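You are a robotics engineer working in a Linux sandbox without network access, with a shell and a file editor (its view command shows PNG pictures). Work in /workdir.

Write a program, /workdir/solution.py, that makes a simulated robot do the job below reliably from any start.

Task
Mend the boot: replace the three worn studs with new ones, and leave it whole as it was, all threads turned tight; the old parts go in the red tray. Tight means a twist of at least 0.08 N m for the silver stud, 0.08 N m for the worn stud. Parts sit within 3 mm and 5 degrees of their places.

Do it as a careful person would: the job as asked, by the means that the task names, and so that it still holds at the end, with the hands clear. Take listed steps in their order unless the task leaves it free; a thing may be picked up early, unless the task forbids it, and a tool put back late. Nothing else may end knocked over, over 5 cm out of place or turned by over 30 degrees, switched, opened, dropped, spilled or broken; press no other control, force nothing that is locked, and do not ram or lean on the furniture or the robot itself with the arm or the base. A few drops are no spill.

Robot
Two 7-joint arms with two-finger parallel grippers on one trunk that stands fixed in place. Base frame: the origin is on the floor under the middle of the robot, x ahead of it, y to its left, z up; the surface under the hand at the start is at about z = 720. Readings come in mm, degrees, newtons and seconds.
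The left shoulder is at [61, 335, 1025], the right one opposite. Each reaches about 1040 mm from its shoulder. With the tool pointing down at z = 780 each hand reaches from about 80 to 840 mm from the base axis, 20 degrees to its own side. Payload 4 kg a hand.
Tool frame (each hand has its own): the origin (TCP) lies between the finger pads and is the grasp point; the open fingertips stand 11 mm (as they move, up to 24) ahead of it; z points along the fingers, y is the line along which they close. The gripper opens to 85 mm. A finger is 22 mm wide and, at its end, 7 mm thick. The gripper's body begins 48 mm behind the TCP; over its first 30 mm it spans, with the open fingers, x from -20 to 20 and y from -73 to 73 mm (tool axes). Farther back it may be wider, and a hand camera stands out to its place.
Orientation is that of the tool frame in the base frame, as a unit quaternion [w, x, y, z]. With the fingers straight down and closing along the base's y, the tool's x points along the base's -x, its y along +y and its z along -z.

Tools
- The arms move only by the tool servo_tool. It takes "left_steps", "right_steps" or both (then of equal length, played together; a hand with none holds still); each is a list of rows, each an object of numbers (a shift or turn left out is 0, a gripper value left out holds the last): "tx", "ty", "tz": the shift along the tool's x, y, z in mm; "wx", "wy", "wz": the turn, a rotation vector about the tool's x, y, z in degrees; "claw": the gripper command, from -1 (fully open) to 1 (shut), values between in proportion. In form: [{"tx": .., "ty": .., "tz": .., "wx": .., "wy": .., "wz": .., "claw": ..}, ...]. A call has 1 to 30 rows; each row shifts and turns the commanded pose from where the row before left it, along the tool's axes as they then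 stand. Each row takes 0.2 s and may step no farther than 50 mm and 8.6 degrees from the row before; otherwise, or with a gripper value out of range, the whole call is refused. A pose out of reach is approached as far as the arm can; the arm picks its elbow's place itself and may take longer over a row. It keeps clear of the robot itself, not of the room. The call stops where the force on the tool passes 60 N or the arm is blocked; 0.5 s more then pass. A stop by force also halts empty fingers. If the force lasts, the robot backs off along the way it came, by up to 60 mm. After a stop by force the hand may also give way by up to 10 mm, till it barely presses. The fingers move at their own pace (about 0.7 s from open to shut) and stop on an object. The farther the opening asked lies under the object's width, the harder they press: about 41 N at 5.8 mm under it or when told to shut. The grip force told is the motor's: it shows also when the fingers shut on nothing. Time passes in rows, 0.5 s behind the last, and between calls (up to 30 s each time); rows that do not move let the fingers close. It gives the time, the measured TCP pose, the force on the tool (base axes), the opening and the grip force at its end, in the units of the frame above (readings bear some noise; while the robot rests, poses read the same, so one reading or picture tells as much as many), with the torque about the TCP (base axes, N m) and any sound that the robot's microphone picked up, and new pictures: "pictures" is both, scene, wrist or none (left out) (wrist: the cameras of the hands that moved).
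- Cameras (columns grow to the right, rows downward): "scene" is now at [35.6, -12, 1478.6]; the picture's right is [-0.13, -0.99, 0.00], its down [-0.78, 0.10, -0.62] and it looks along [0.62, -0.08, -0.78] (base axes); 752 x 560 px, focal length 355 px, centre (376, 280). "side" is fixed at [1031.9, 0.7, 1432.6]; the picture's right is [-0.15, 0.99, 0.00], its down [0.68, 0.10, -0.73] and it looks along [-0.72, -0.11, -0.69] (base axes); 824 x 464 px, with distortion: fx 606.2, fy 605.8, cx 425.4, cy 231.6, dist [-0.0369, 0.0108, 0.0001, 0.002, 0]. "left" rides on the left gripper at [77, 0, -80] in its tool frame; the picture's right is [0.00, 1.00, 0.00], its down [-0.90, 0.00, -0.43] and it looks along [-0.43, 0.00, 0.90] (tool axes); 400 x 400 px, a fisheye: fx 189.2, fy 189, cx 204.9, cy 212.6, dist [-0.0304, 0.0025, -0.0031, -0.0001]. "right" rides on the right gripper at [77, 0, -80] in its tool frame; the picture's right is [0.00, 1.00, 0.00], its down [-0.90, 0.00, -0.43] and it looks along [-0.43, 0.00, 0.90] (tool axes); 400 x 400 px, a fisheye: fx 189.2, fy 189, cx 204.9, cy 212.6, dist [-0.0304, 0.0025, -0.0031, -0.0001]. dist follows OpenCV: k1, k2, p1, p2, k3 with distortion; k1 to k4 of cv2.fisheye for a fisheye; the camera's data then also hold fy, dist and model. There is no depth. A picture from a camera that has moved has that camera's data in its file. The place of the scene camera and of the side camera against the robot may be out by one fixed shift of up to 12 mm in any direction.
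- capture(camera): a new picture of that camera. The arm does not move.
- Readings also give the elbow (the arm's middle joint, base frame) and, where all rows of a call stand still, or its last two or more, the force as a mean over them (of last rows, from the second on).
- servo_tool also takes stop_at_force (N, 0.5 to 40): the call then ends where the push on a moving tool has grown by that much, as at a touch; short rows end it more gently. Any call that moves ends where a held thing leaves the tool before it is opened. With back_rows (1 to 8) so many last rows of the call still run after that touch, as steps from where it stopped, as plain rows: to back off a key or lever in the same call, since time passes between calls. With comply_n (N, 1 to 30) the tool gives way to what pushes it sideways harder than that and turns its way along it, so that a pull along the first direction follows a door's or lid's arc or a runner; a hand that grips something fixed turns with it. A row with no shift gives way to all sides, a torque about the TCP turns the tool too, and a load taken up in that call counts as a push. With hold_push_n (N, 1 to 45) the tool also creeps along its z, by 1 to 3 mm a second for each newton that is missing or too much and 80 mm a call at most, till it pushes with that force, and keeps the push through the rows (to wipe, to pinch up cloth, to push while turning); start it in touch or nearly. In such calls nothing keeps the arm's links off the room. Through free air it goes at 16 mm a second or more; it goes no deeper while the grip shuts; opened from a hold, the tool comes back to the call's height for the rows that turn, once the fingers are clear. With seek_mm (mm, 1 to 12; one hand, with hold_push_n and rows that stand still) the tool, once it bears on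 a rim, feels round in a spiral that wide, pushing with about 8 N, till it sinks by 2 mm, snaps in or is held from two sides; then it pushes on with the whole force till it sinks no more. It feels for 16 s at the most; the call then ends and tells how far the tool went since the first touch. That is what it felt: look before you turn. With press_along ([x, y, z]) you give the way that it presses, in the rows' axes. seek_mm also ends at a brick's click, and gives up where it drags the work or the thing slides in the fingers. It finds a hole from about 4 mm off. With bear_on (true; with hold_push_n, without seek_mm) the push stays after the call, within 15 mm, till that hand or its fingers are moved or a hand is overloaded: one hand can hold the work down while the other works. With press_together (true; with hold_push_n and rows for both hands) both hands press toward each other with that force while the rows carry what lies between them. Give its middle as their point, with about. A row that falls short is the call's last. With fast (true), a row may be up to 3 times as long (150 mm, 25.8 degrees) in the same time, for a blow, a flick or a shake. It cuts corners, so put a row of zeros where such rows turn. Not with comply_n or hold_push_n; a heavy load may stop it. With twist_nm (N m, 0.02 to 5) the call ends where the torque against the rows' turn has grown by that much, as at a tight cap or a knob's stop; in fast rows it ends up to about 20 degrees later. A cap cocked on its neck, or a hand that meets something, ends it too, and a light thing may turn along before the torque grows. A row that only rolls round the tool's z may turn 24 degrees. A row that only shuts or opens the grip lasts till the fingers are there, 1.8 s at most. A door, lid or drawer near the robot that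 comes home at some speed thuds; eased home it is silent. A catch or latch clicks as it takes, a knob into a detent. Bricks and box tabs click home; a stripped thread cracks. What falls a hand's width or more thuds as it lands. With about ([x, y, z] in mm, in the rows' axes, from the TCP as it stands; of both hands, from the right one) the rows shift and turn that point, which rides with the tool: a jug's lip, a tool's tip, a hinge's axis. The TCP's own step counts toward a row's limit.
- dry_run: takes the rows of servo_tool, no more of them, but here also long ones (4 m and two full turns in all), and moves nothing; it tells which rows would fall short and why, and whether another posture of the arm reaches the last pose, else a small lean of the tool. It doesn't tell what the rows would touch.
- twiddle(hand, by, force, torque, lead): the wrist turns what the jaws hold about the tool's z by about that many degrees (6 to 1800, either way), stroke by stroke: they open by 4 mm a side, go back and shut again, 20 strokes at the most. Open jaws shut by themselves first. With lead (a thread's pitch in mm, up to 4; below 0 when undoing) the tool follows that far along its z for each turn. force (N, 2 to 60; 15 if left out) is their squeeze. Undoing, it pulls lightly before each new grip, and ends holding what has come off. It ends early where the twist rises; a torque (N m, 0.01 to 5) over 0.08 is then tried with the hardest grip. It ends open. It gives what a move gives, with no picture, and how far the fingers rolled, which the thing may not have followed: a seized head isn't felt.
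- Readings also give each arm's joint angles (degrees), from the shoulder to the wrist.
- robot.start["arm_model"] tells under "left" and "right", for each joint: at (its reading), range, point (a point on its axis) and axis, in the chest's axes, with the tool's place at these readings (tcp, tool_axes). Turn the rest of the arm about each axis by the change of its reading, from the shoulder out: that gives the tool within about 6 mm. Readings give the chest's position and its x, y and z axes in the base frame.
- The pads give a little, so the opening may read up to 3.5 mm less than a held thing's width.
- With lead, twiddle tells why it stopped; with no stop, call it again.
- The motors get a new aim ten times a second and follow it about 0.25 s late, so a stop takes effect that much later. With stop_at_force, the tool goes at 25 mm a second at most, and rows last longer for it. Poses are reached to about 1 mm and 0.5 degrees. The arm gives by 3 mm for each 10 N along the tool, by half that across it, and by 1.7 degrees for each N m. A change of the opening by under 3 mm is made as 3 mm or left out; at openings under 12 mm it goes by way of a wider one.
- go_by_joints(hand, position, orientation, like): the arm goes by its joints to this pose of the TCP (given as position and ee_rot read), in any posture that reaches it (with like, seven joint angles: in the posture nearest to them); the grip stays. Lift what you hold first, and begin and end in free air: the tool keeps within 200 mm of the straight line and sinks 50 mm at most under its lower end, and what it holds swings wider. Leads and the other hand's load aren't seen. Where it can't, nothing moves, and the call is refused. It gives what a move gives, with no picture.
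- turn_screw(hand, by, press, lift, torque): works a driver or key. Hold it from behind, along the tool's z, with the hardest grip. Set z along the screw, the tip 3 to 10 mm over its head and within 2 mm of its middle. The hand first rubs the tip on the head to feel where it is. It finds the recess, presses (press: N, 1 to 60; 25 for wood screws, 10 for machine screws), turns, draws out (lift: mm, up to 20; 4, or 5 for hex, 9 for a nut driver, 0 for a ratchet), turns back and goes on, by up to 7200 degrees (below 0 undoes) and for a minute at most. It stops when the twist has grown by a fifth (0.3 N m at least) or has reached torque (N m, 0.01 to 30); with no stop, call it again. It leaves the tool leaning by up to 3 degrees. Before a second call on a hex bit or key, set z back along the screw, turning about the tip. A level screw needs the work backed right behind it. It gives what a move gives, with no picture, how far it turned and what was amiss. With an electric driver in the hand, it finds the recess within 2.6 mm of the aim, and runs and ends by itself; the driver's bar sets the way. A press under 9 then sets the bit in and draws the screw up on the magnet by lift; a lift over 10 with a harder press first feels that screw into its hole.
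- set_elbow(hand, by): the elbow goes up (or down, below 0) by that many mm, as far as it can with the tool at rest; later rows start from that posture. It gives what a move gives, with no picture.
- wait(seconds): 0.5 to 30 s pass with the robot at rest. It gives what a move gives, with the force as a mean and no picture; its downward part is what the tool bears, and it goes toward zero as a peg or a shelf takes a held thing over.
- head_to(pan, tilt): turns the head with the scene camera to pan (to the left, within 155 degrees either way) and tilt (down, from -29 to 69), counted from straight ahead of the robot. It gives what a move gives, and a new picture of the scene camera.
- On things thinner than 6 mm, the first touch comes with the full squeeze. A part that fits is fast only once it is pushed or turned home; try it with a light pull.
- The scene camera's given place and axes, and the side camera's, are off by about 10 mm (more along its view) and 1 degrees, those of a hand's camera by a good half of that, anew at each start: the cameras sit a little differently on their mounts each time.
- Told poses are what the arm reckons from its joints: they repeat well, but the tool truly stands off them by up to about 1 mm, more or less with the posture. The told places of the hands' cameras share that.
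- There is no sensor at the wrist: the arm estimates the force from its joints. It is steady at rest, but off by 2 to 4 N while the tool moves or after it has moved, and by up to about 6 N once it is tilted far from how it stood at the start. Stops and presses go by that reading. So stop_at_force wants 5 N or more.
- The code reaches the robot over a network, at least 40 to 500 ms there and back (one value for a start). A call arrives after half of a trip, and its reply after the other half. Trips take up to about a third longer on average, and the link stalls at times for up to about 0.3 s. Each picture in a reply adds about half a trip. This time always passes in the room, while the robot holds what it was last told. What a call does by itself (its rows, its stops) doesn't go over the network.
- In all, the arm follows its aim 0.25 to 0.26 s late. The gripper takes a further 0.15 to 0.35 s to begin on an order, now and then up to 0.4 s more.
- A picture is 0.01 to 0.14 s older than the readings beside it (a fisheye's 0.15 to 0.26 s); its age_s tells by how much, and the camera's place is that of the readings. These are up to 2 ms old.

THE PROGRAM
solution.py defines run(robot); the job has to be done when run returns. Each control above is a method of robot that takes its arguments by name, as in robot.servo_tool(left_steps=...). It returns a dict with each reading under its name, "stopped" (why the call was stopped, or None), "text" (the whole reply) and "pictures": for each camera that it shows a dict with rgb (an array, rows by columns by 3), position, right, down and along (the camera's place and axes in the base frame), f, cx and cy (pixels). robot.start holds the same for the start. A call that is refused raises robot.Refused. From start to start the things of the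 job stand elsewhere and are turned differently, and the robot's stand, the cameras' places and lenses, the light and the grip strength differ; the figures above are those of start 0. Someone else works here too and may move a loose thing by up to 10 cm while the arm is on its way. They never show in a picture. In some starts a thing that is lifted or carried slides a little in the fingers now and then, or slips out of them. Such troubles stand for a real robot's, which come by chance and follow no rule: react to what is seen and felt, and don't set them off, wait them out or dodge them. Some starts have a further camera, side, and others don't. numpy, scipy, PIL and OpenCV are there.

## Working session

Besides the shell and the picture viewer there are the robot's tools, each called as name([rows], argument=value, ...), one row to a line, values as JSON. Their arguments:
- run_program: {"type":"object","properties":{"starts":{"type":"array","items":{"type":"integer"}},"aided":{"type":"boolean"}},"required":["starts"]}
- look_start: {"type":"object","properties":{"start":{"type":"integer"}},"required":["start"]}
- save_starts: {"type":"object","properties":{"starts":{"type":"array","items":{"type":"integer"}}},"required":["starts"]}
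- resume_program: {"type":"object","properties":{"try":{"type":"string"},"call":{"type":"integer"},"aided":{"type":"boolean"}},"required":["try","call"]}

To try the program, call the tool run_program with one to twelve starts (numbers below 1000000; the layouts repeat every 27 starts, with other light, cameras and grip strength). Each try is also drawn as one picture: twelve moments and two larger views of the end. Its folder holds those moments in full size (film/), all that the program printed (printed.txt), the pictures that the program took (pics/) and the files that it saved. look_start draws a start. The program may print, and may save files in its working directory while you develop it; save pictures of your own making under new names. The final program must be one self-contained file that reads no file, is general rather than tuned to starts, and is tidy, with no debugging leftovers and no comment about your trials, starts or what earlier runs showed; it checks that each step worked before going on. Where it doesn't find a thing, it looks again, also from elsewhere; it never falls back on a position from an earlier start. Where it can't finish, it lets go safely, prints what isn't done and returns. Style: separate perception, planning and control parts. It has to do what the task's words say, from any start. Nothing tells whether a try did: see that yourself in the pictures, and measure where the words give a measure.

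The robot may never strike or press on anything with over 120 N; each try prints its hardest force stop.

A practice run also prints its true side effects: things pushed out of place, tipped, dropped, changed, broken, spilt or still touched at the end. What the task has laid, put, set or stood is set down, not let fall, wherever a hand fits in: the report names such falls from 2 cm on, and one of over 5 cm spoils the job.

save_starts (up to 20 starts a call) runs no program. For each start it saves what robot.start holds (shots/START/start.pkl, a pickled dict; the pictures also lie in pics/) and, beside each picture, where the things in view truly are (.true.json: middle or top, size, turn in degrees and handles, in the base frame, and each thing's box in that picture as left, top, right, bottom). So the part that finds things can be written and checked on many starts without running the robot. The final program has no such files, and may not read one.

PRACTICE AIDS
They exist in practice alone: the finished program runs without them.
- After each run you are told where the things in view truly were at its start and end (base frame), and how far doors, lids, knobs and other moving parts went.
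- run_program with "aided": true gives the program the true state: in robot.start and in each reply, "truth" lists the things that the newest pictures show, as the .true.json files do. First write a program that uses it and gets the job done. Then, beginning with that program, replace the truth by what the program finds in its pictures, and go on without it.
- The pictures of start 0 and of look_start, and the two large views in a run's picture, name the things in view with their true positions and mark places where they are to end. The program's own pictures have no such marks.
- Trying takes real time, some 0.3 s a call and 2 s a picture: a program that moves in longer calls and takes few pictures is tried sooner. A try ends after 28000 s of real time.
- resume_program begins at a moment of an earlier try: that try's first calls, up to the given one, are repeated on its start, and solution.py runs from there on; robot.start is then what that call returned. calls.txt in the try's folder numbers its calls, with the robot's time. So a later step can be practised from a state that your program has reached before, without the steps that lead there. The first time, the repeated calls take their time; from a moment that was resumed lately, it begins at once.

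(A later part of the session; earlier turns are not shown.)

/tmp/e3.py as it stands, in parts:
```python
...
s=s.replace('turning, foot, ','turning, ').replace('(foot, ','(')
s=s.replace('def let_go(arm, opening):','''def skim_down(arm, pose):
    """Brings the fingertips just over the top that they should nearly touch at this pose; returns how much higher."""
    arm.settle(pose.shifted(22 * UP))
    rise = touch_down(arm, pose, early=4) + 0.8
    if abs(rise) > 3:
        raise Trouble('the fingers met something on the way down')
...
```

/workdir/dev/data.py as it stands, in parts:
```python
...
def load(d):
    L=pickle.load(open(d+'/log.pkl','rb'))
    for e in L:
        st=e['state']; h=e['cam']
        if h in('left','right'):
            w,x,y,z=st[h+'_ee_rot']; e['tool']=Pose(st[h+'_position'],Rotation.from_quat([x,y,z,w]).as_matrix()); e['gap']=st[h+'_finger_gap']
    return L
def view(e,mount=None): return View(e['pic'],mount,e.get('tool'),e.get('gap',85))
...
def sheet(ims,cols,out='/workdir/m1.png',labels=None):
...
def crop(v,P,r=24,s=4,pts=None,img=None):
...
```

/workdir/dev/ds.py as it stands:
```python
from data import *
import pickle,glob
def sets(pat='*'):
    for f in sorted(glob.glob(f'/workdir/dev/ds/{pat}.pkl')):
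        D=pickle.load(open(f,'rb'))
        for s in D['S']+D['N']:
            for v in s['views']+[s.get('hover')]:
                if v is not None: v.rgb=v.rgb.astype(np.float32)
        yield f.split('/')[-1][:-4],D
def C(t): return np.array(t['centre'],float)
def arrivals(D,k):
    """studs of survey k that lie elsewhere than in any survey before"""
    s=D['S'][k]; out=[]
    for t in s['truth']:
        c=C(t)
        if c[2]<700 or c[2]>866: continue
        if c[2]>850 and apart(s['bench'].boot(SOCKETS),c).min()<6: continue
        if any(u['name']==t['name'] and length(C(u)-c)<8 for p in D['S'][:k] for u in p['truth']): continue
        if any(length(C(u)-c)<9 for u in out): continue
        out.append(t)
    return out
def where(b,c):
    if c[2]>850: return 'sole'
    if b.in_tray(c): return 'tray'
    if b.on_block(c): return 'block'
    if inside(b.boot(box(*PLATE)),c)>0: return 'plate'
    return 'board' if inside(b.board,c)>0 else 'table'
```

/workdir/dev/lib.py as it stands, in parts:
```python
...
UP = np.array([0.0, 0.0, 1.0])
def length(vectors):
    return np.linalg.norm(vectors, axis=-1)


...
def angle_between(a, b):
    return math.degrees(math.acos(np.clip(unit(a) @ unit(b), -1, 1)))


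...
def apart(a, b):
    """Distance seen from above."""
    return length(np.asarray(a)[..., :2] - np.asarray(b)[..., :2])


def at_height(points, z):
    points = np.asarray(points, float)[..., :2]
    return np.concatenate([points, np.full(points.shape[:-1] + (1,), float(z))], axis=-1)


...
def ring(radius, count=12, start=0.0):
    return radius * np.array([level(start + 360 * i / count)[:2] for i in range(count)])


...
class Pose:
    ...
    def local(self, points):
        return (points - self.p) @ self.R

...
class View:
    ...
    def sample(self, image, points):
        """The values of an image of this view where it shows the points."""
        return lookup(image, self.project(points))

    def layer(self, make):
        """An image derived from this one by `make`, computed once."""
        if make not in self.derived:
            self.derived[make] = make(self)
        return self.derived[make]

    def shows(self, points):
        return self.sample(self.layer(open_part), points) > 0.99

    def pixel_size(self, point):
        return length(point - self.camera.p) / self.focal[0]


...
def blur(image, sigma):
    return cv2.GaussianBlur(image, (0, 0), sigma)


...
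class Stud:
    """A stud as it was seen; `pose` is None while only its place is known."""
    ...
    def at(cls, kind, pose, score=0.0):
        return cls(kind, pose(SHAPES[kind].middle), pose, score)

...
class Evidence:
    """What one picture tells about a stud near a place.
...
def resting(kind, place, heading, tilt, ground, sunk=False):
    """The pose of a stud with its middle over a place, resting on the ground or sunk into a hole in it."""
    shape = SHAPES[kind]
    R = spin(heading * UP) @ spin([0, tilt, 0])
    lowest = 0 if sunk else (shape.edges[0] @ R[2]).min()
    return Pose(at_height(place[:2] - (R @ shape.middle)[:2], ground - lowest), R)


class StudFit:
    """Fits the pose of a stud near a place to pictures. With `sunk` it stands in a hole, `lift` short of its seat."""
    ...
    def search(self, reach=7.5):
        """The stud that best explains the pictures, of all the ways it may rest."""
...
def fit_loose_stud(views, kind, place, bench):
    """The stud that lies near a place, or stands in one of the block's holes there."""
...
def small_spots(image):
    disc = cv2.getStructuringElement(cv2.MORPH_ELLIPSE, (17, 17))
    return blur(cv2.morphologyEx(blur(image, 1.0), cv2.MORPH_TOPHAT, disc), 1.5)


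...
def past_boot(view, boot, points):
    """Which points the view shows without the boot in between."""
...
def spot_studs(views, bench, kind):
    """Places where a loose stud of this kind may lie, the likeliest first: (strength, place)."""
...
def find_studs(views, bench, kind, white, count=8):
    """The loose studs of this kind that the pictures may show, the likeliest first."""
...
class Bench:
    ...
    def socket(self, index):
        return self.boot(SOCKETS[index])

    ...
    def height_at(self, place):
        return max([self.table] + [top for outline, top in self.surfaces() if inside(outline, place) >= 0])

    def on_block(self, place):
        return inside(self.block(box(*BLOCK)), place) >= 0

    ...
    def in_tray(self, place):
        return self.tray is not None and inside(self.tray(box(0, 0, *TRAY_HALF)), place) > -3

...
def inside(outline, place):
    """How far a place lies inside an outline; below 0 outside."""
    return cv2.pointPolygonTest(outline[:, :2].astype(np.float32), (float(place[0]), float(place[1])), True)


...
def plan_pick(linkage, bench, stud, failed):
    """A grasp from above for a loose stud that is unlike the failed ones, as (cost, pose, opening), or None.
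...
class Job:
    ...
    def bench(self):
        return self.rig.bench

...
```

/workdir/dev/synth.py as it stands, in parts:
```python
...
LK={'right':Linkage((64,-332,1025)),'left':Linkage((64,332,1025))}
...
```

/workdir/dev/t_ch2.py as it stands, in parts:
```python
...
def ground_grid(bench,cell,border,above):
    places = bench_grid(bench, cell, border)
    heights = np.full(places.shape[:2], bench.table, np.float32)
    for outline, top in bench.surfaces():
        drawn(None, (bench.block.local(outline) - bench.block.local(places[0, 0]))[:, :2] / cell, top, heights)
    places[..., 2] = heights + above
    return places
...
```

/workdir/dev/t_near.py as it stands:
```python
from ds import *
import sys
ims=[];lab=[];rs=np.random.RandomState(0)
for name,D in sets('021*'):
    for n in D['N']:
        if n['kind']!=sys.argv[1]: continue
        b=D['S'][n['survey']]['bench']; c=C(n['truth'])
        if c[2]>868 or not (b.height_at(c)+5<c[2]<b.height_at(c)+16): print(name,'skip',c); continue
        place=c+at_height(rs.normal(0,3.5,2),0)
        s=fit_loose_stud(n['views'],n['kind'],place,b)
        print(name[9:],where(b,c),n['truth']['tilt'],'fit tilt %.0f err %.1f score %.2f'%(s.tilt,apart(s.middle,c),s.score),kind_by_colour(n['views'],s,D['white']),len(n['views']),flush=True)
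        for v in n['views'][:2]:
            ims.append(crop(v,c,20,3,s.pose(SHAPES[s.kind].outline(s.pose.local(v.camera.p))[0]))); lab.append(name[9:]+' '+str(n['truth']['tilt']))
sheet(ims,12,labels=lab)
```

View /workdir/m1.png

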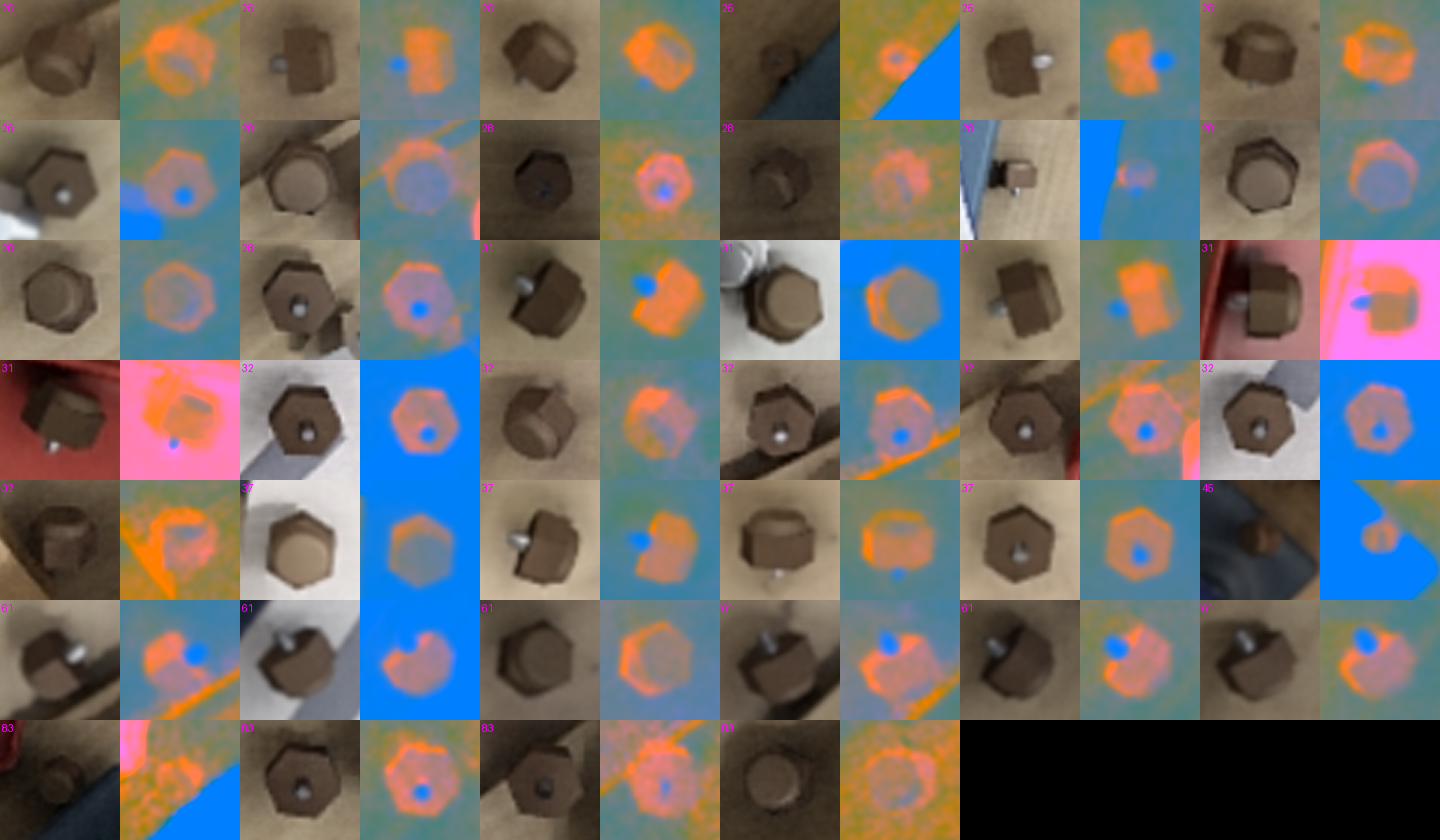

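```bash
cd /workdir/dev && cat > t_rust.py <<'E'
from ds import *
import sys,lib
from t_ch2 import ground_grid
def rustiness(view):
    r,g,b=np.moveaxis(np.log(blur(view.rgb,0.7)+6),2,0)
    return r-1.5*g+0.5*b
def rust_spots(view):
    im=view.layer(rustiness); im=im-np.median(im[view.layer(open_part)>0])
    red=cv2.dilate((im>0.22).astype('u1'),np.ones((3,3),'u1'))
    im=np.clip(im,-0.01,0.12)
    return small_spots(im)*(1-red)
def rmap(G,bench):
    P=ground_grid(bench,3.0,260,10); tot=wt=0
    for v in G:
        w=past_boot(v,bench.boot,P)*(1.6/v.pixel_size(P)).clip(max=1.2)**4
        tot+=w*v.sample(v.layer(rust_spots),P); wt+=w
    return P,(tot/(wt+0.25)).astype(np.float32)
if __name__=='__main__':
  ims=[];lab=[]
  for name,D in sets(sys.argv[1]):
    S=D['S']
    for k in range(1,len(S)):
        G,b=S[k]['views'],S[k]['bench']
        A=[t for t in arrivals(D,k) if t['name']=='worn stud' and not b.in_tray(C(t))]
        if not A: continue
        P,m=rmap(G,b)
        pk=(m==ndimage.maximum_filter(m,9))&(m>0.002); sp=sorted(zip(m[pk],P[pk]),key=lambda s:-s[0])
        known=[C(t) for s in (S[k],) for t in s['truth'] if t['name']=='worn stud']
        other=[(round(float(s),3),where(b,p),int(inside(b.board,p))) for s,p in sp if min(length(p-c) for c in known)>16][:2]
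        for t in A:
            c=C(t); hit=[(round(float(s),3),round(float(apart(p,c)),1)) for s,p in sp if length(p-c)<14][:1]
            print(name[2:3],name[9:],k,where(b,c),t['tilt'],hit,'|',other,flush=True)
        im=np.dstack([np.clip(m*5000,0,255)]*3).astype('u1').copy()
        for t in A:
            u=((b.block.local(C(t))-b.block.local(P[0,0]))[:2]/3).astype(int); cv2.circle(im,tuple(u.tolist()),9,(255,0,0))
        ims.append(im); lab.append(f'{name[4:]} {k}')
  sheet(ims[::3][:16],4,labels=lab[::3])
E
time python t_rust.py '02*'
```

```text
0 11 1 board 136 [(0.086, 1.5)] | [(0.039, 'table', -41), (0.033, 'table', -37)]
0 12 1 board 35 [(0.043, 3.2)] | [(0.032, 'table', -38), (0.027, 'table', -7)]
0 13 1 board 0 [(0.048, 2.7)] | [(0.029, 'table', -7), (0.027, 'board', 157)]
0 19 1 table 180 [(0.047, 0.5)] | [(0.035, 'table', -38), (0.031, 'table', -38)]
0 22 1 board 35 [(0.065, 2.6)] | [(0.029, 'board', 157), (0.028, 'table', -38)]
0 23 1 board 0 [(0.022, 9.6)] | [(0.023, 'table', -34), (0.023, 'table', -224)]
0 8 1 board 35 [(0.059, 3.3)] | [(0.045, 'table', -32), (0.043, 'board', 154)]
1 24 2 board 0 [(0.032, 3.5)] | [(0.022, 'table', -7), (0.021, 'sole', 157)]
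1 25 1 board 35 [(0.04, 5.9)] | [(0.044, 'table', -260), (0.04, 'table', -260)]
1 25 2 table 91 [(0.053, 2.3)] | [(0.05, 'table', -259), (0.04, 'table', -259)]
1 25 3 table 91 [(0.066, 2.6)] | [(0.038, 'table', -259), (0.038, 'table', -260)]
1 25 4 board 155 [(0.094, 2.8)] | [(0.044, 'table', -260), (0.042, 'table', -260)]
1 25 5 table 91 [(0.063, 3.9)] | [(0.041, 'table', -260), (0.04, 'table', -259)]
1 25 6 table 91 [(0.066, 1.9)] | [(0.046, 'table', -259), (0.046, 'table', -259)]
1 26 1 board 180 [(0.059, 2.2)] | [(0.022, 'table', -260), (0.021, 'table', -229)]
1 26 2 sole 180 [(0.058, 3.5)] | [(0.025, 'board', 51), (0.024, 'table', -224)]
1 28 1 board 0 [(0.037, 7.8)] | [(0.044, 'table', -260), (0.033, 'table', -259)]
1 28 2 board 180 [(0.086, 4.3)] | [(0.039, 'table', -259), (0.031, 'table', -260)]
1 28 3 board 35 [(0.067, 5.5)] | [(0.033, 'table', -259), (0.03, 'table', -259)]
1 28 4 board 91 [(0.068, 4.3)] | [(0.04, 'table', -260), (0.039, 'table', -260)]
1 28 5 board 0 [(0.042, 6.4)] | [(0.042, 'table', -259), (0.031, 'table', -260)]
1 28 6 board 35 [(0.053, 2.5)] | [(0.035, 'table', -260), (0.034, 'table', -259)]
1 28 7 board 180 [(0.069, 1.5)] | [(0.04, 'table', -259), (0.038, 'table', -259)]
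1 31 1 table 91 [(0.056, 0.4)] | [(0.03, 'board', 151), (0.03, 'table', -260)]
1 31 2 sole 33 [(0.056, 4.7)] | [(0.03, 'board', 151), (0.029, 'sole', 152)]
1 31 3 table 91 [(0.061, 1.3)] | [(0.03, 'table', -34), (0.029, 'table', -260)]
1 32 1 sole 180 [(0.065, 4.1)] | [(0.047, 'table', -260), (0.047, 'table', -259)]
1 32 2 table 35 [(0.057, 4.4)] | [(0.054, 'table', -260), (0.046, 'table', -260)]
1 32 3 table 180 [(0.07, 4.4)] | [(0.043, 'table', -260), (0.042, 'table', -260)]
1 32 4 board 180 [(0.05, 3.3)] | [(0.046, 'table', -259), (0.045, 'table', -260)]
1 32 5 sole 180 [(0.075, 3.3)] | [(0.044, 'table', -260), (0.043, 'table', -259)]
1 32 6 board 91 [(0.07, 3.7)] | [(0.047, 'table', -259), (0.047, 'table', -260)]
1 37 2 table 91 [(0.066, 1.6)] | [(0.035, 'table', -260), (0.035, 'table', -38)]
1 37 3 table 91 [(0.063, 1.0)] | [(0.033, 'table', -38), (0.032, 'table', -268)]
1 37 4 table 180 [(0.066, 0.7)] | [(0.036, 'table', -37), (0.035, 'table', -260)]
1 37 5 sole 180 [(0.057, 6.2)] | [(0.035, 'table', -260), (0.032, 'table', -259)]
1 45 1 board 91 [(0.06, 1.4)] | [(0.034, 'board', 118), (0.032, 'table', -38)]
1 45 2 plate 35 [(0.074, 2.4)] | [(0.039, 'table', -40), (0.034, 'table', -34)]
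1 57 1 board 180 [(0.057, 2.8)] | [(0.04, 'table', -191), (0.039, 'table', -263)]
1 57 2 board 0 [(0.045, 7.2)] | [(0.044, 'table', -174), (0.041, 'table', -217)]
1 61 1 table 91 [(0.059, 3.3)] | [(0.029, 'table', -35), (0.028, 'board', 154)]
1 61 2 sole 91 [(0.092, 5.1)] | [(0.033, 'table', -38), (0.03, 'table', -34)]
1 61 3 table 35 [(0.043, 3.7)] | [(0.034, 'board', 153), (0.032, 'table', -35)]
1 61 4 table 91 [(0.058, 3.1)] | [(0.032, 'board', 150), (0.032, 'table', -37)]
1 61 5 board 91 [(0.064, 1.6)] | [(0.035, 'table', -37), (0.034, 'board', 154)]
1 61 6 board 91 [(0.071, 2.3)] | [(0.035, 'table', -37), (0.032, 'board', 153)]
1 83 1 board 33 [(0.059, 1.7)] | [(0.049, 'table', -260), (0.047, 'table', -259)]
1 83 2 board 180 [(0.059, 1.5)] | [(0.045, 'table', -260), (0.044, 'table', -260)]
1 83 3 board 180 [(0.041, 5.8)] | [(0.044, 'table', -260), (0.043, 'table', -259)]
1 83 4 board 35 [(0.046, 7.8)] | [(0.044, 'table', -259), (0.043, 'table', -259)]
1 96 1 board 91 [(0.054, 3.5)] | [(0.039, 'table', -38), (0.038, 'table', -175)]
1 96 2 board 35 [(0.039, 6.4)] | [(0.04, 'table', -216), (0.038, 'table', -238)]
real	0m40.212s
user	0m38.528s
sys	0m2.613s
```

View /workdir/m1.png

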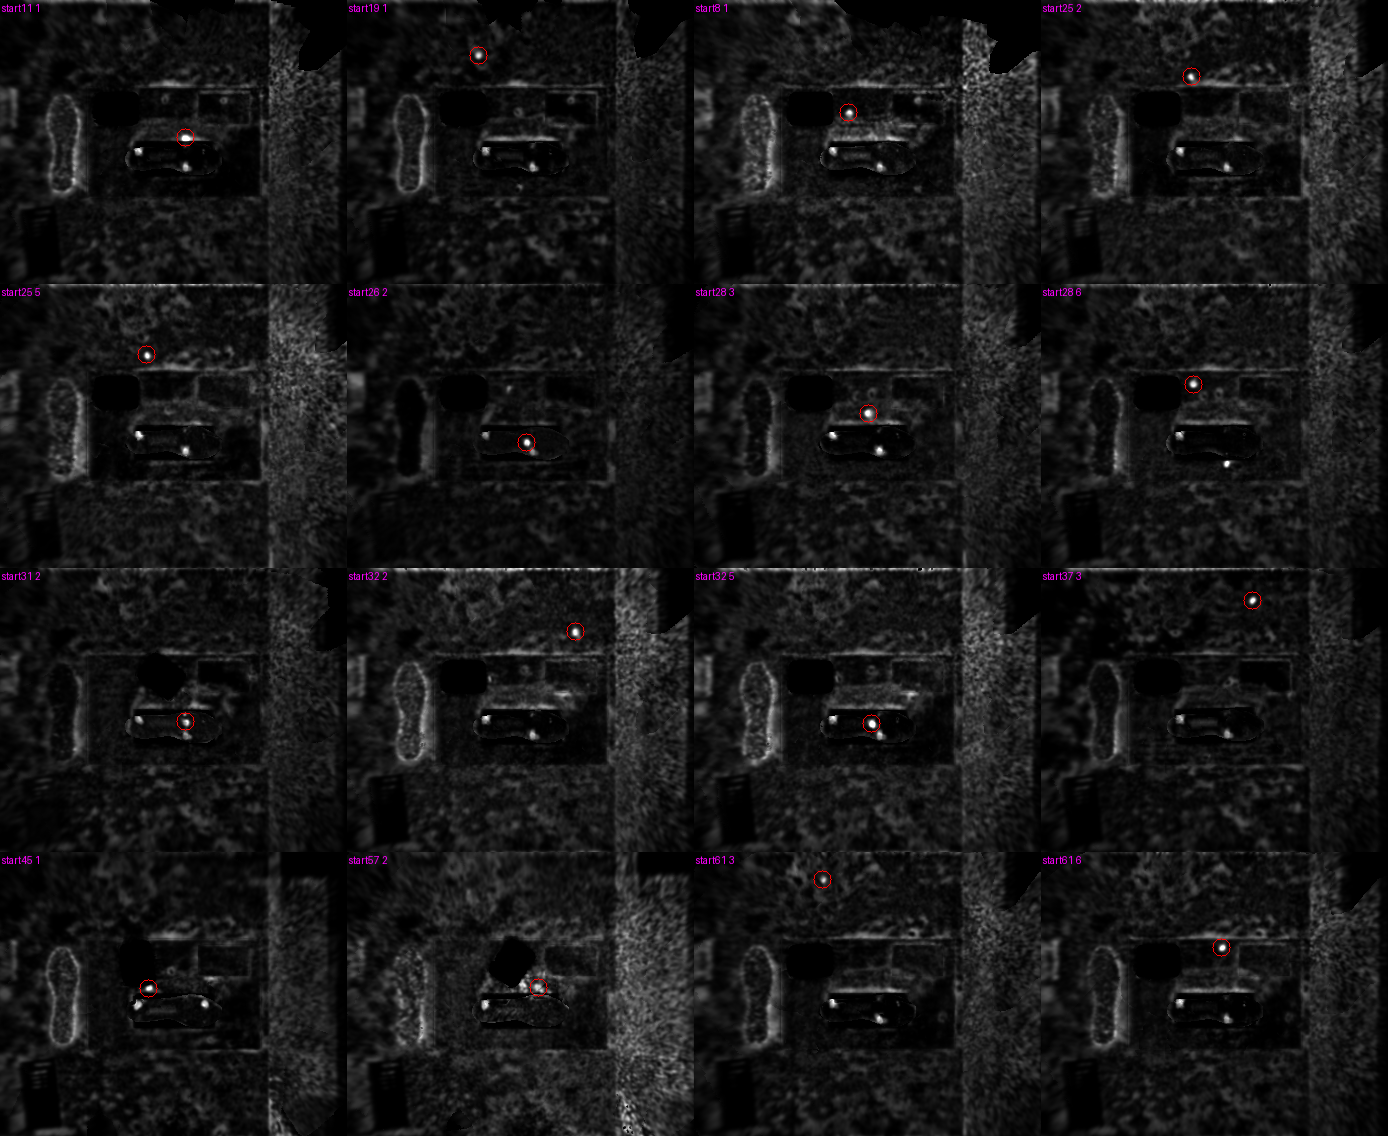

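```bash
cd /workdir/dev && cat > t_near2.py <<'E'
from ds import *
import sys,lib
def rustiness(view):
    r,g,b=np.moveaxis(np.log(blur(view.rgb,0.7)+6),2,0)
    im=r-1.5*g+0.5*b
    im-=np.median(im[view.layer(open_part)>0])
    return im*(1-cv2.dilate((im>0.22).astype('u1'),np.ones((3,3),'u1')))
old=lib.Evidence.__init__
MODE=[0]
def init(self,view,kind,place,on_sole):
    old(self,view,kind,place,on_sole)
    if kind=='worn' and not on_sole:
        im=view.layer(rustiness)
        pts=place+ring(22,60)@view.camera.R[:,:2].T
        g=max(np.median(view.sample(im,pts)),0) if MODE[0]&2 else 0
        body=(np.clip((im-g-0.01)/0.05,0,1)-0.45)*view.layer(open_part)
        self.body=(body if MODE[0]&1==0 else 0.65*body+0.35*self.body).astype(np.float32)
lib.Evidence.__init__=init
rs=np.random.RandomState(0); R=[]
for name,D in sets('021*'):
    for n in D['N']:
        if n['kind']!='worn': continue
        b=D['S'][n['survey']]['bench']; c=C(n['truth'])
        if c[2]>850 or b.in_tray(c) or not (b.height_at(c)+5<c[2]<b.height_at(c)+16): continue
        place=c+at_height(rs.normal(0,3.5,2),0); row=[]
        for m in (0,2,3):
            MODE[0]=m
            s=fit_loose_stud(n['views'],n['kind'],place,b)
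            f=StudFit(n['views'],'worn',c+(30,10,0) if b.height_at(c+(30,10,0))==b.height_at(c) else c+(-30,-10,0),b).search(9)
            row.append('t%3.0f e%4.1f s%.2f f%.2f'%(s.tilt,apart(s.middle,c),s.score,f.score))
        print(name[9:],where(b,c),'%3d'%n['truth']['tilt'],' | '.join(row),flush=True)
E
time python t_near2.py
```

```text
25 board  35 t 34 e 0.6 s1.48 f-0.95 | t 34 e 0.6 s1.47 f-0.98 | t 34 e 0.6 s1.60 f-0.33
25 table  91 t 95 e 0.3 s1.68 f-0.13 | t 95 e 0.3 s1.65 f-0.13 | t 95 e 0.4 s1.74 f0.16
25 table  91 t 93 e 0.9 s1.58 f-0.03 | t 93 e 0.9 s1.58 f-0.28 | t 93 e 1.0 s1.70 f0.15
25 board 155 t 35 e 1.1 s2.07 f-0.91 | t 35 e 1.1 s2.07 f-0.93 | t 30 e 1.6 s1.72 f-0.55
25 table  91 t 92 e 0.8 s1.57 f-0.64 | t 92 e 0.8 s1.57 f-0.65 | t 92 e 0.8 s1.67 f-0.22
25 table  91 t 93 e 0.5 s1.64 f0.85 | t 90 e 0.6 s1.52 f-0.02 | t 93 e 0.7 s1.64 f0.39
26 board 180 t180 e 0.8 s1.97 f-0.86 | t180 e 0.8 s1.97 f-0.86 | t180 e 1.0 s1.97 f-0.11
28 board   0 t  0 e 0.9 s1.58 f-0.70 | t  0 e 0.9 s1.57 f-0.73 | t  0 e 0.9 s1.40 f-0.18
28 board 180 t180 e 1.0 s2.08 f-0.84 | t180 e 1.0 s2.04 f-0.84 | t180 e 0.9 s1.96 f-0.12
28 board  35 t 35 e 1.3 s2.00 f-0.37 | t 35 e 1.3 s1.71 f-0.50 | t 35 e 1.3 s1.60 f-0.37
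28 board  91 t 36 e 2.6 s1.15 f-1.05 | t 36 e 2.6 s1.15 f-1.05 | t 37 e 2.8 s1.13 f-1.01
28 board   0 t  0 e 1.7 s1.69 f-0.70 | t  0 e 1.7 s1.69 f-0.70 | t  0 e 1.7 s1.78 f-0.23
28 board  35 t 35 e 0.7 s1.68 f-0.87 | t 35 e 0.7 s1.68 f-0.87 | t 35 e 0.7 s1.89 f-0.82
28 board 180 t180 e 1.1 s2.08 f-0.31 | t180 e 1.1 s2.08 f-0.31 | t180 e 1.1 s1.94 f-0.12
31 table  91 t 94 e 0.9 s1.60 f-0.88 | t 94 e 0.9 s1.59 f-0.89 | t 95 e 0.8 s1.69 f-0.57
31 table  91 t 90 e 0.6 s1.58 f0.46 | t 90 e 0.7 s1.55 f-0.31 | t 90 e 0.6 s1.64 f0.06
32 table  35 t 36 e 0.3 s1.73 f-0.88 | t 36 e 0.3 s1.73 f-0.73 | t 36 e 0.4 s1.86 f-0.43
32 table 180 t180 e 0.7 s2.13 f-0.98 | t180 e 0.7 s2.13 f-0.98 | t180 e 0.7 s2.13 f-0.66
32 board 180 t180 e 0.8 s2.01 f-0.66 | t180 e 0.8 s2.01 f-0.68 | t180 e 0.8 s1.68 f-0.16
32 board  91 t 91 e 0.5 s1.89 f-0.27 | t 90 e 0.5 s1.78 f-0.57 | t 92 e 0.6 s1.59 f-0.45
37 table  91 t 88 e 1.0 s1.38 f-0.78 | t 88 e 1.0 s1.38 f-0.78 | t 94 e 1.0 s1.52 f-0.28
37 table  91 t 92 e 1.2 s1.49 f-1.03 | t 92 e 1.2 s1.49 f-1.03 | t 92 e 1.3 s1.64 f-0.68
37 table 180 t180 e 1.0 s2.11 f-0.71 | t180 e 1.0 s2.11 f-0.87 | t180 e 0.9 s2.16 f-0.54
45 plate  35 t  0 e 1.1 s2.09 f-0.05 | t  0 e 1.1 s2.09 f-0.05 | t 32 e 2.2 s1.70 f-0.05
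61 table  91 t 93 e 0.7 s1.54 f-1.02 | t 93 e 0.7 s1.54 f-1.02 | t 94 e 0.7 s1.63 f-0.60
61 table  35 t 32 e 1.0 s1.46 f-0.35 | t 32 e 0.9 s1.10 f-0.86 | t 32 e 1.0 s1.42 f-0.84
61 table  91 t 89 e 0.9 s1.77 f-0.82 | t 89 e 0.9 s1.76 f-0.85 | t 89 e 0.9 s1.73 f-0.54
61 board  91 t 93 e 1.4 s1.53 f-0.79 | t 93 e 1.4 s1.52 f-0.79 | t 93 e 1.5 s1.55 f-0.19
61 board  91 t 92 e 0.9 s1.58 f-1.05 | t 92 e 0.9 s1.58 f-1.05 | t 90 e 0.9 s1.61 f-0.77
83 board  33 t 36 e 0.6 s1.85 f0.07 | t 36 e 0.6 s1.84 f0.09 | t 35 e 0.4 s1.52 f0.51
83 board 180 t180 e 0.7 s2.14 f-0.79 | t180 e 0.7 s2.14 f-0.79 | t180 e 0.7 s2.02 f-0.11
83 board 180 t180 e 0.9 s2.17 f0.73 | t180 e 0.8 s1.77 f0.29 | t180 e 0.8 s1.61 f0.71
83 board  35 t 36 e 0.4 s1.61 f-0.12 | t 36 e 0.4 s1.38 f-0.57 | t 38 e 0.6 s1.07 f-0.59
real	4m42.982s
user	4m40.671s
sys	0m1.059s
```

```bash
cd /workdir/dev && cat > t_new.py <<'E'
from ds import *
import sys
for name,D in sets('02*'):
    S=D['S']
    for k in range(1,len(S)):
        G,b=S[k]['views'],S[k]['bench']
        A=[t for t in arrivals(D,k) if t['name']=='silver stud' and not (b.on_block(C(t)) and t['tilt']<5)]
        if not A: continue
        b.vacant=[i for i in range(6) if not any(apart(C(t),b.socket(i))<5 for t in S[k]['truth'])]
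        sp=spot_studs(G,b,'new'); F=find_studs(G,b,'new',D['white'])
        sil=[C(t) for t in S[k]['truth'] if t['name']=='silver stud']
        for t in A:
            c=C(t)
            print(name[2:3],name[9:],k,where(b,c),t['tilt'],[(i,round(s,2)) for i,(s,p) in enumerate(sp) if length(p-c)<12][:1],'found',[(i,round(s.score,2),round(apart(s.middle,c),1)) for i,s in enumerate(F) if length(s.middle-c)<12],'false',[(i,where(b,s.middle),round(s.score,2)) for i,s in enumerate(F) if min(length(s.middle-x) for x in sil)>12],flush=True)
E
time python t_new.py | sed 's/np.float[0-9]*//g'
```

```text
0 13 5 table 35 [(10, (0.04))] found [] false []
0 14 1 board 91 [(1, (0.21))] found [(1, (1.1), (1.4))] false []
0 17 2 tray 91 [(2, (0.21))] found [(2, (1.3), (4.4))] false [(3, 'sole', (0.51))]
0 22 5 board 91 [(0, (0.26))] found [(0, (1.22), (1.8))] false []
0 23 3 tray 91 [(2, (0.17))] found [(1, (1.19), (1.0))] false []
0 9 1 board 91 [(0, (0.33))] found [(0, (1.21), (2.2))] false []
1 24 4 block 91 [(0, (0.31))] found [(0, (1.1), (1.2))] false []
1 24 5 block 111 [(0, (0.3))] found [(0, (1.2), (0.6))] false []
1 24 7 block 180 [(0, (0.32))] found [(0, (1.46), (0.7))] false [(3, 'plate', (1.46))]
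1 26 3 board 91 [(2, (0.16))] found [(2, (0.96), (3.6))] false [(3, 'sole', (1.8))]
1 26 4 board 91 [(0, (0.3))] found [(0, (1.29), (1.7))] false [(3, 'sole', (1.76))]
1 26 5 block 91 [(0, (0.28))] found [(0, (1.04), (0.9))] false [(3, 'sole', (1.83))]
1 26 6 table 91 [(2, (0.09))] found [(2, (1.19), (1.1))] false []
1 26 7 sole 111 [] found [] false [(2, 'sole', (1.33))]
1 28 9 board 180 [(0, (0.27))] found [(0, (1.7), (2.0))] false []
1 28 10 board 91 [(1, (0.23))] found [(0, (1.23), (1.9))] false []
1 28 11 board 91 [(2, (0.16))] found [(2, (1.08), (0.7))] false []
1 28 12 board 35 [(1, (0.24))] found [(0, (1.4), (1.2))] false []
1 31 8 board 111 [(0, (0.38))] found [(0, (1.25), (1.5))] false []
1 31 9 sole 91 [(9, (0.05))] found [] false []
1 31 10 block 91 [(0, (0.35))] found [(0, (1.08), (4.7))] false []
1 31 11 block 91 [(0, (0.33))] found [(0, (1.04), (1.9))] false []
1 32 2 board 91 [(2, (0.26))] found [(2, (1.05), (0.5))] false []
1 32 8 board 91 [(0, (0.35))] found [(0, (1.25), (0.9))] false []
1 37 6 board 116 [] found [] false []
1 37 7 block 91 [(0, (0.31))] found [(0, (1.0), (2.1))] false []
1 37 7 board 111 [(2, (0.18))] found [(2, (0.85), (1.4))] false []
1 37 8 board 111 [(0, (0.29))] found [(0, (0.99), (1.7))] false []
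1 37 9 plate 91 [] found [] false []
1 37 10 block 91 [(0, (0.32))] found [(0, (1.13), (1.8))] false []
1 37 11 block 91 [(0, (0.38))] found [(0, (1.2), (4.4))] false []
1 37 12 board 91 [(0, (0.33))] found [(0, (1.07), (2.1))] false []
1 37 13 block 91 [(0, (0.28))] found [(0, (1.06), (1.0))] false []
1 45 4 board 35 [(1, (0.29))] found [(1, (1.31), (0.5))] false []
1 57 4 block 180 [(0, (0.33))] found [(0, (1.45), (2.6))] false []
1 57 5 table 91 [(15, (0.04))] found [] false []
1 57 7 tray 111 [(1, (0.21))] found [(0, (1.3), (2.0))] false []
1 61 8 board 111 [(0, (0.25))] found [(1, (1.05), (3.4))] false [(3, 'sole', (0.67)), (4, 'tray', (1.03))]
1 61 9 block 111 [(0, (0.32))] found [(0, (0.96), (0.9))] false [(3, 'tray', (1.07)), (4, 'sole', (0.69))]
1 61 10 plate 35 [] found [] false []
1 83 6 block 91 [(0, (0.35))] found [(0, (1.13), (0.3))] false []
1 83 7 table 92 [(1, (0.2))] found [(1, (1.1), (1.3))] false []
1 96 4 board 91 [(0, (0.32))] found [(0, (1.33), (2.1))] false []
1 96 5 board 35 [(2, (0.23))] found [(0, (1.31), (0.3))] false []
real	6m16.297s
user	6m12.355s
sys	0m4.788s
```

```bash
cd /workdir/dev && time python t_near.py new && cp ../m1.png ../m2.png && cat > t_miss.py <<'E'
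from ds import *
ims=[];lab=[]
for nm,k in (('020_start13',5),('021_start26',7),('021_start31',9),('021_start37',6),('021_start37',9),('021_start57',5),('021_start61',10)):
    for name,D in sets(nm):
        s=D['S'][k]; b=s['bench']
        t=[t for t in arrivals(D,k) if t['name']=='silver stud'][0]; c=C(t)
        V=sorted([v for v in s['views'] if v.shows(c)],key=lambda v:v.pixel_size(c))
        print(nm,c,b.boot.local(c).round(),b.block.local(c).round())
        V=(V*6)[:7]
        for v in V: ims.append(crop(v,c,25,3,c[None])); lab.append(f'{nm[9:]} {bool(past_boot(v,b.boot,c[None])[0])} {v.pixel_size(c):.1f}')
sheet(ims,7,labels=lab)
E
python t_miss.py
```

```text
26 board 91 fit tilt 89 err 1.0 score 1.15 new 3
26 board 91 fit tilt 35 err 1.7 score 1.39 new 3
26 table 91 fit tilt 87 err 1.4 score 1.22 new 3
26 sole 111 fit tilt 116 err 12.7 score 1.53 new 3
28 board 180 fit tilt 180 err 1.4 score 1.77 new 3
28 board 91 fit tilt 89 err 0.3 score 1.24 new 3
28 board 35 fit tilt 33 err 0.9 score 0.94 new 2
31 board 111 fit tilt 106 err 0.9 score 1.29 new 3
31 sole 91 fit tilt 114 err 4.3 score 1.07 new 3
31 block 91 fit tilt 94 err 0.8 score 1.31 new 3
32 board 91 fit tilt 93 err 0.9 score 1.44 new 3
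37 board 116 fit tilt 115 err 0.4 score 1.16 new 3
37 block 91 fit tilt 93 err 2.1 score 1.19 new 3
37 board 111 fit tilt 109 err 1.3 score 1.25 new 3
37 block 91 fit tilt 93 err 1.0 score 1.23 new 3
37 block 91 fit tilt 88 err 1.7 score 1.33 new 3
37 board 91 fit tilt 92 err 1.7 score 1.33 new 3
37 block 91 fit tilt 90 err 0.9 score 1.25 new 3
61 board 111 fit tilt 109 err 1.3 score 1.21 new 3
61 block 111 fit tilt 112 err 1.2 score 1.13 new 3
83 block 91 fit tilt 89 err 0.5 score 1.34 new 3
020_start13 [ 320. -125.  730.] [ 107. -349. -122.] [ -39. -197.  -11.]
021_start26 [664.  -3. 861.] [37. -4.  9.] [-112.  148.  120.]
021_start31 [669. 153. 860.] [-117.    3.    8.] [-267.  153.  119.]
021_start37 [ 570. -231.  738.] [ 215.  -89. -114.] [65. 54. -3.]
021_start37 [ 639. -116.  751.] [  98.  -22. -101.] [-50. 123.  10.]
021_start57 [ 931. -205.  728.] [ 233. -346. -126.] [  83. -195.  -15.]
021_start61 [675. -29. 753.] [-87. -40. -99.] [-236.  111.   12.]
real	0m31.392s
user	0m29.393s
sys	0m0.946s
```

View /workdir/m1.png

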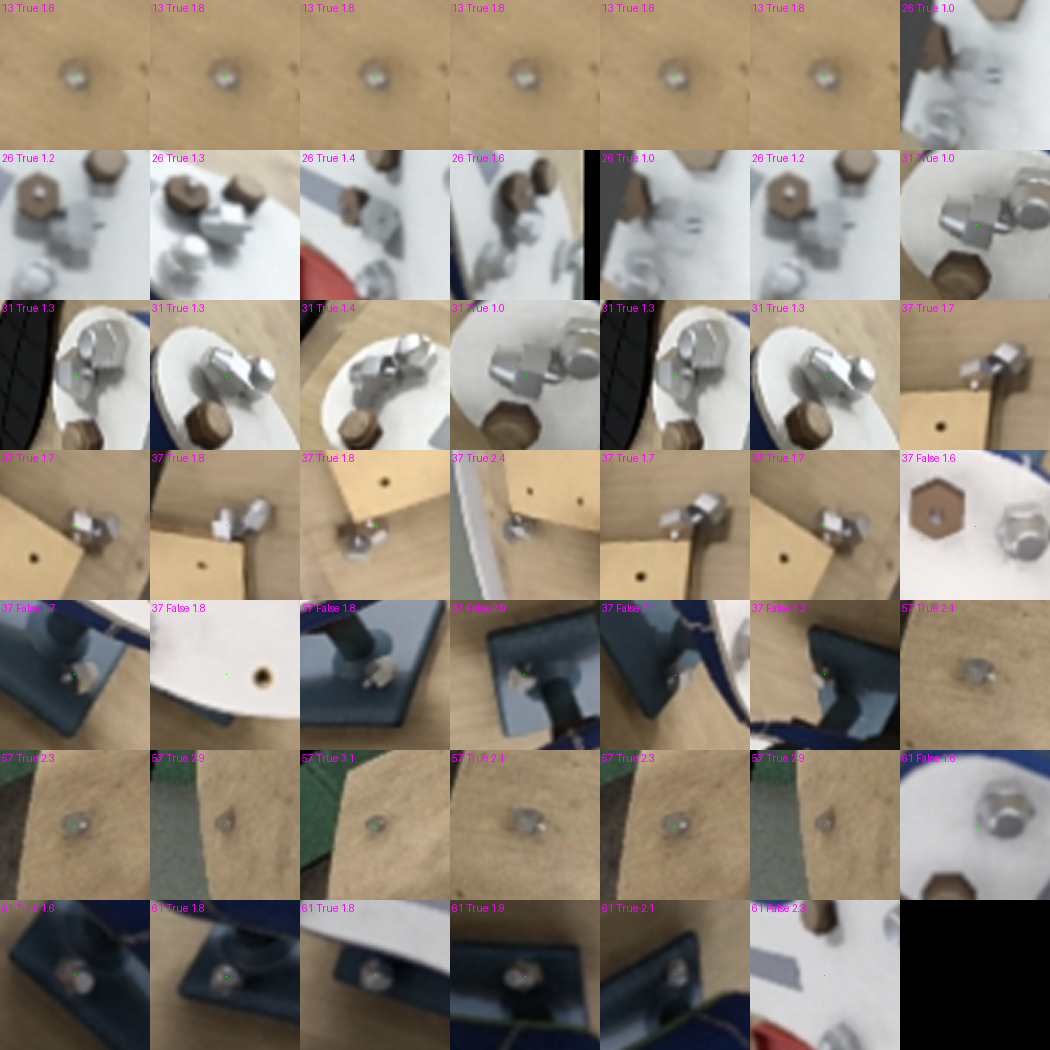

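View /workdir/m2.png

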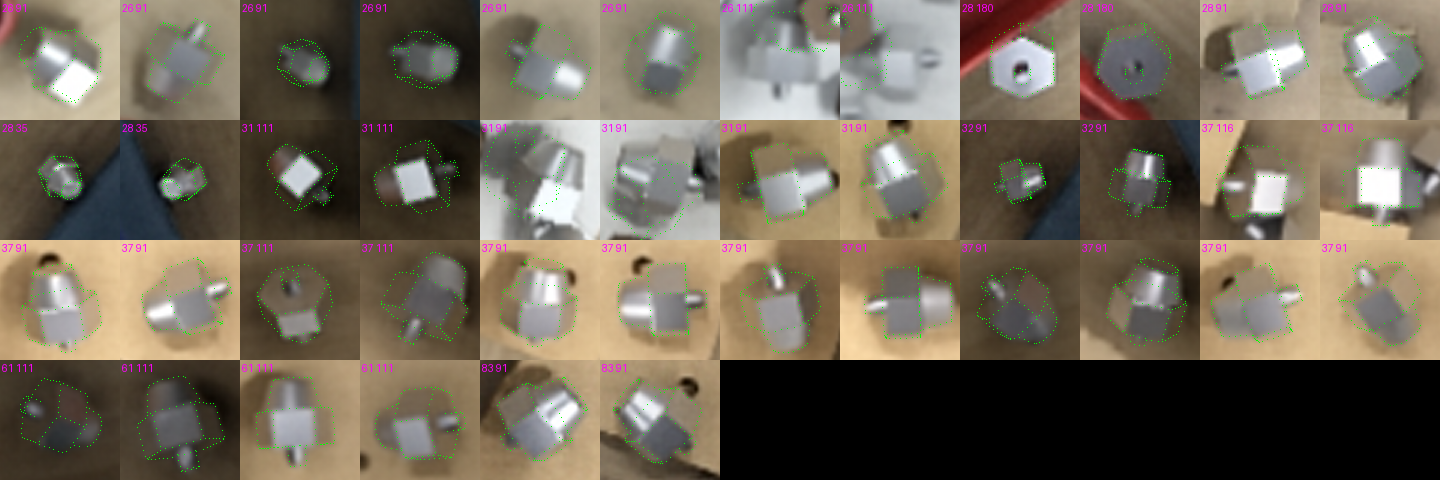

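```bash
cd /workdir/dev && cat synth.py && cat > mk_land.py <<'E'
from ds import *
out=[]
for name,D in sets('02*'):
    S=D['S']
    for k in range(1,len(S)):
        b=S[k]['bench']
        for t in arrivals(D,k):
            c=C(t)
            if b.on_block(c) or (b.in_tray(c) and t['name']=='worn stud'): continue
            out.append((name,k,b,t,[u for u in S[k]['truth'] if length(C(u)-c)>9 and C(u)[2]<800]))
pickle.dump(out,open('land.pkl','wb')); print(len(out))
E
python mk_land.py; cat > t_land.py <<'E'
from ds import *
from synth import LK
import sys,time
A=pickle.load(open('land.pkl','rb')); part=int(sys.argv[1])
for name,k,b,t,others in A[part::2]:
    c=C(t); kind='worn' if t['name']=='worn stud' else 'new'
    loc=b.boot.local(c)
    if len(sys.argv)<3 and (abs(loc[1])>110 or abs(loc[0])>200) and 400<c[0]<800: continue
    b.loose=[Stud('new',C(u)) for u in others]
    stud=Stud.at(kind,resting(kind,c,t['yaw'],t['tilt'],b.height_at(c)))
    t0=time.time(); r={s:plan_pick(LK[s],b,stud,[]) for s in LK}
    print(name[2:3],name[9:],k,kind,where(b,c),c[:2].astype(int),loc[:2].astype(int),{s[0]:p and (round(float(p[0]),1),round(angle_between(p[1].z,-UP))) for s,p in r.items()},round(time.time()-t0),flush=True)
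E
(python t_land.py 0 > l0.txt &  python t_land.py 1 > l1.txt; wait); cat l0.txt l1.txt
```

```text
import json,glob,pickle
from lib import *
def layout(n):
    T={}
    for f in glob.glob(f'/workdir/shots/{n}/**/*.true.json',recursive=True):
        j=json.load(open(f)); j=j if isinstance(j,list) else j.get('things',j)
        for t in j: T[t['name'],tuple(t.get('centre',t.get('top',[])))]=t
    T=list(T.values())
    b=[t for t in T if 'boot' in t['name']]
    seated=[t for t in T if 'stud' in t['name'] and 'centre' in t and t['centre'][2]>850]
    yaw=seated[0]['yaw']
    if b: boot=Pose.flat(*b[0]['centre'][:2],852,yaw)
    else:
        R=spin(yaw*UP)[:2,:2]; best=None
        for s in SOCKETS:
            c=np.array(seated[0]['centre'][:2])-R@s; P=c+SOCKETS@R.T
            e=sum(apart(P,t['centre']).min() for t in seated)
            if best is None or e<best[0]: best=(e,c)
        boot=Pose.flat(*best[1],852,yaw)
    tr=[t for t in T if t['name']=='stud tray']
    tray=tr and Pose.flat(*tr[0]['top'][:2],729,tr[0]['yaw']) or None
    bench=Bench(720,boot,boot*Pose.flat(*BLOCK_FROM_BOOT,BLOCK_TOP-SOLE_TOP,0),tray)
    studs=[t for t in T if t['name']=='silver stud' and t['centre'][2]<800]
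    return bench,studs
LK={'right':Linkage((64,-332,1025)),'left':Linkage((64,332,1025))}
def mk(bench,xy,heading,tilt=91,kind='new'):
    xy=np.array(xy,float); return Stud.at(kind,resting(kind,xy,heading,tilt,bench.height_at(xy)))
83
0 11 1 worn board [604 -50] [ 35 -63] {'r': None, 'l': (14.3, 20)} 23
0 13 1 worn board [583 -46] [ 30 -84] {'r': (7.9, 20), 'l': (7.3, 20)} 2
0 19 1 worn table [356  13] [-129 -308] {'r': (5.7, 0), 'l': (6.0, 5)} 1
0 9 1 new board [ 667 -380] [ 55 -84] {'r': (8.8, 20), 'l': None} 1
1 25 3 worn table [380  59] [ -27 -285] {'r': (6.2, 0), 'l': (6.5, 5)} 1
1 26 6 new table [ 366 -212] [ 243 -303] {'r': (8.1, 20), 'l': (6.6, 0)} 1
1 28 3 worn board [577 -16] [  1 -88] {'r': (7.7, 10), 'l': (7.8, 10)} 1
1 28 10 new board [ 582 -213] [198 -82] {'r': (7.4, 0), 'l': (8.2, 10)} 1
1 28 12 new board [601 -52] [ 37 -63] {'r': (21.7, 21), 'l': (21.3, 21)} 31
1 31 2 worn sole [652  -1] [ 36 -15] {'r': (6.8, 0), 'l': (6.8, 0)} 1
1 31 8 new board [596 -63] [ 98 -70] {'r': (22.9, 21), 'l': (11.9, 20)} 19
1 32 1 worn sole [653  62] [-78 -13] {'r': (6.3, 5), 'l': (6.2, 0)} 1
1 32 2 worn table [ 381 -180] [ 161 -287] {'r': (7.2, 10), 'l': (6.5, 0)} 1
1 37 4 worn table [376  21] [ -33 -287] {'r': (5.7, 0), 'l': (6.0, 5)} 1
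1 37 8 new board [553 -64] [  47 -109] {'r': (9.1, 20), 'l': (9.7, 40)} 3
1 37 12 new board [561  15] [ -31 -101] {'r': (7.3, 0), 'l': (7.9, 0)} 1
1 45 2 worn plate [ 622 -520] [-82 -43] {'r': None, 'l': None} 16
1 57 1 worn board [ 662 -429] [  7 -77] {'r': (13.1, 21), 'l': None} 13
1 57 5 new table [ 931 -205] [ 233 -346] {'r': (9.4, 30), 'l': None} 0
1 61 3 worn table [320  20] [-136 -393] {'r': (6.9, 5), 'l': (6.9, 5)} 1
1 61 8 new board [625 -35] [-81 -89] {'r': (7.2, 5), 'l': (9.0, 10)} 1
1 83 1 worn board [605  81] [-96 -60] {'r': (11.4, 20), 'l': (11.3, 20)} 20
1 96 5 new board [ 563 -346] [166 -76] {'r': (10.5, 0), 'l': (15.8, 30)} 1
0 13 5 new table [ 320 -125] [ 106 -348] {'r': (9.1, 30), 'l': (8.5, 20)} 1
0 22 1 worn board [ 580 -283] [ 67 -88] {'r': (9.8, 40), 'l': (9.6, 30)} 3
1 24 2 worn board [ 661 -440] [ -2 -70] {'r': (7.3, 20), 'l': None} 1
1 25 4 worn board [605  -3] [ 36 -61] {'r': (12.5, 20), 'l': None} 23
1 26 2 worn sole [665  17] [16 -3] {'r': (6.7, 0), 'l': (6.7, 0)} 1
1 26 4 new board [594 -28] [ 61 -73] {'r': (14.5, 40), 'l': (9.1, 20)} 10
1 26 7 new sole [664  -3] [36 -4] {'r': (10.2, 0), 'l': (10.1, 0)} 2
1 28 2 worn board [583  78] [-92 -81] {'r': (7.2, 10), 'l': (7.4, 10)} 1
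1 28 4 worn board [728 -52] [38 63] {'r': None, 'l': None} 11
1 28 9 new board [570 119] [-132  -93] {'r': (15.6, 5), 'l': (15.7, 5)} 16
1 31 1 worn table [301 -74] [ 106 -365] {'r': (7.3, 10), 'l': (6.1, 0)} 1
1 31 3 worn table [393  25] [   8 -273] {'r': (6.1, 0), 'l': (6.5, 5)} 1
1 31 9 new sole [669 153] [-116    3] {'r': (10.1, 20), 'l': (8.8, 0)} 1
1 32 5 worn sole [658 -28] [11 -9] {'r': (6.7, 0), 'l': (6.8, 0)} 1
1 32 8 new board [598 -97] [ 81 -69] {'r': (16.3, 41), 'l': (9.2, 20)} 16
1 37 3 worn table [ 287 -130] [ 118 -373] {'r': (7.9, 20), 'l': (6.1, 0)} 1
1 37 5 worn sole [687 -78] [59 25] {'r': (5.8, 0), 'l': (7.6, 9)} 1
1 37 9 new plate [ 639 -116] [ 98 -22] {'r': (6.7, 0), 'l': (6.9, 5)} 1
1 45 1 worn board [ 651 -508] [-74 -65] {'r': (10.8, 20), 'l': None} 7
1 45 4 new board [ 679 -380] [ 58 -96] {'r': (12.5, 20), 'l': None} 2
1 57 2 worn board [ 656 -384] [ 54 -71] {'r': (8.4, 20), 'l': None} 2
1 61 2 worn sole [693 -88] [-27 -20] {'r': (6.2, 0), 'l': (6.7, 10)} 1
1 61 10 new plate [675 -29] [-87 -39] {'r': None, 'l': None} 29
1 96 4 new board [ 673 -191] [-22 -96] {'r': (8.0, 10), 'l': (10.5, 30)} 1
```

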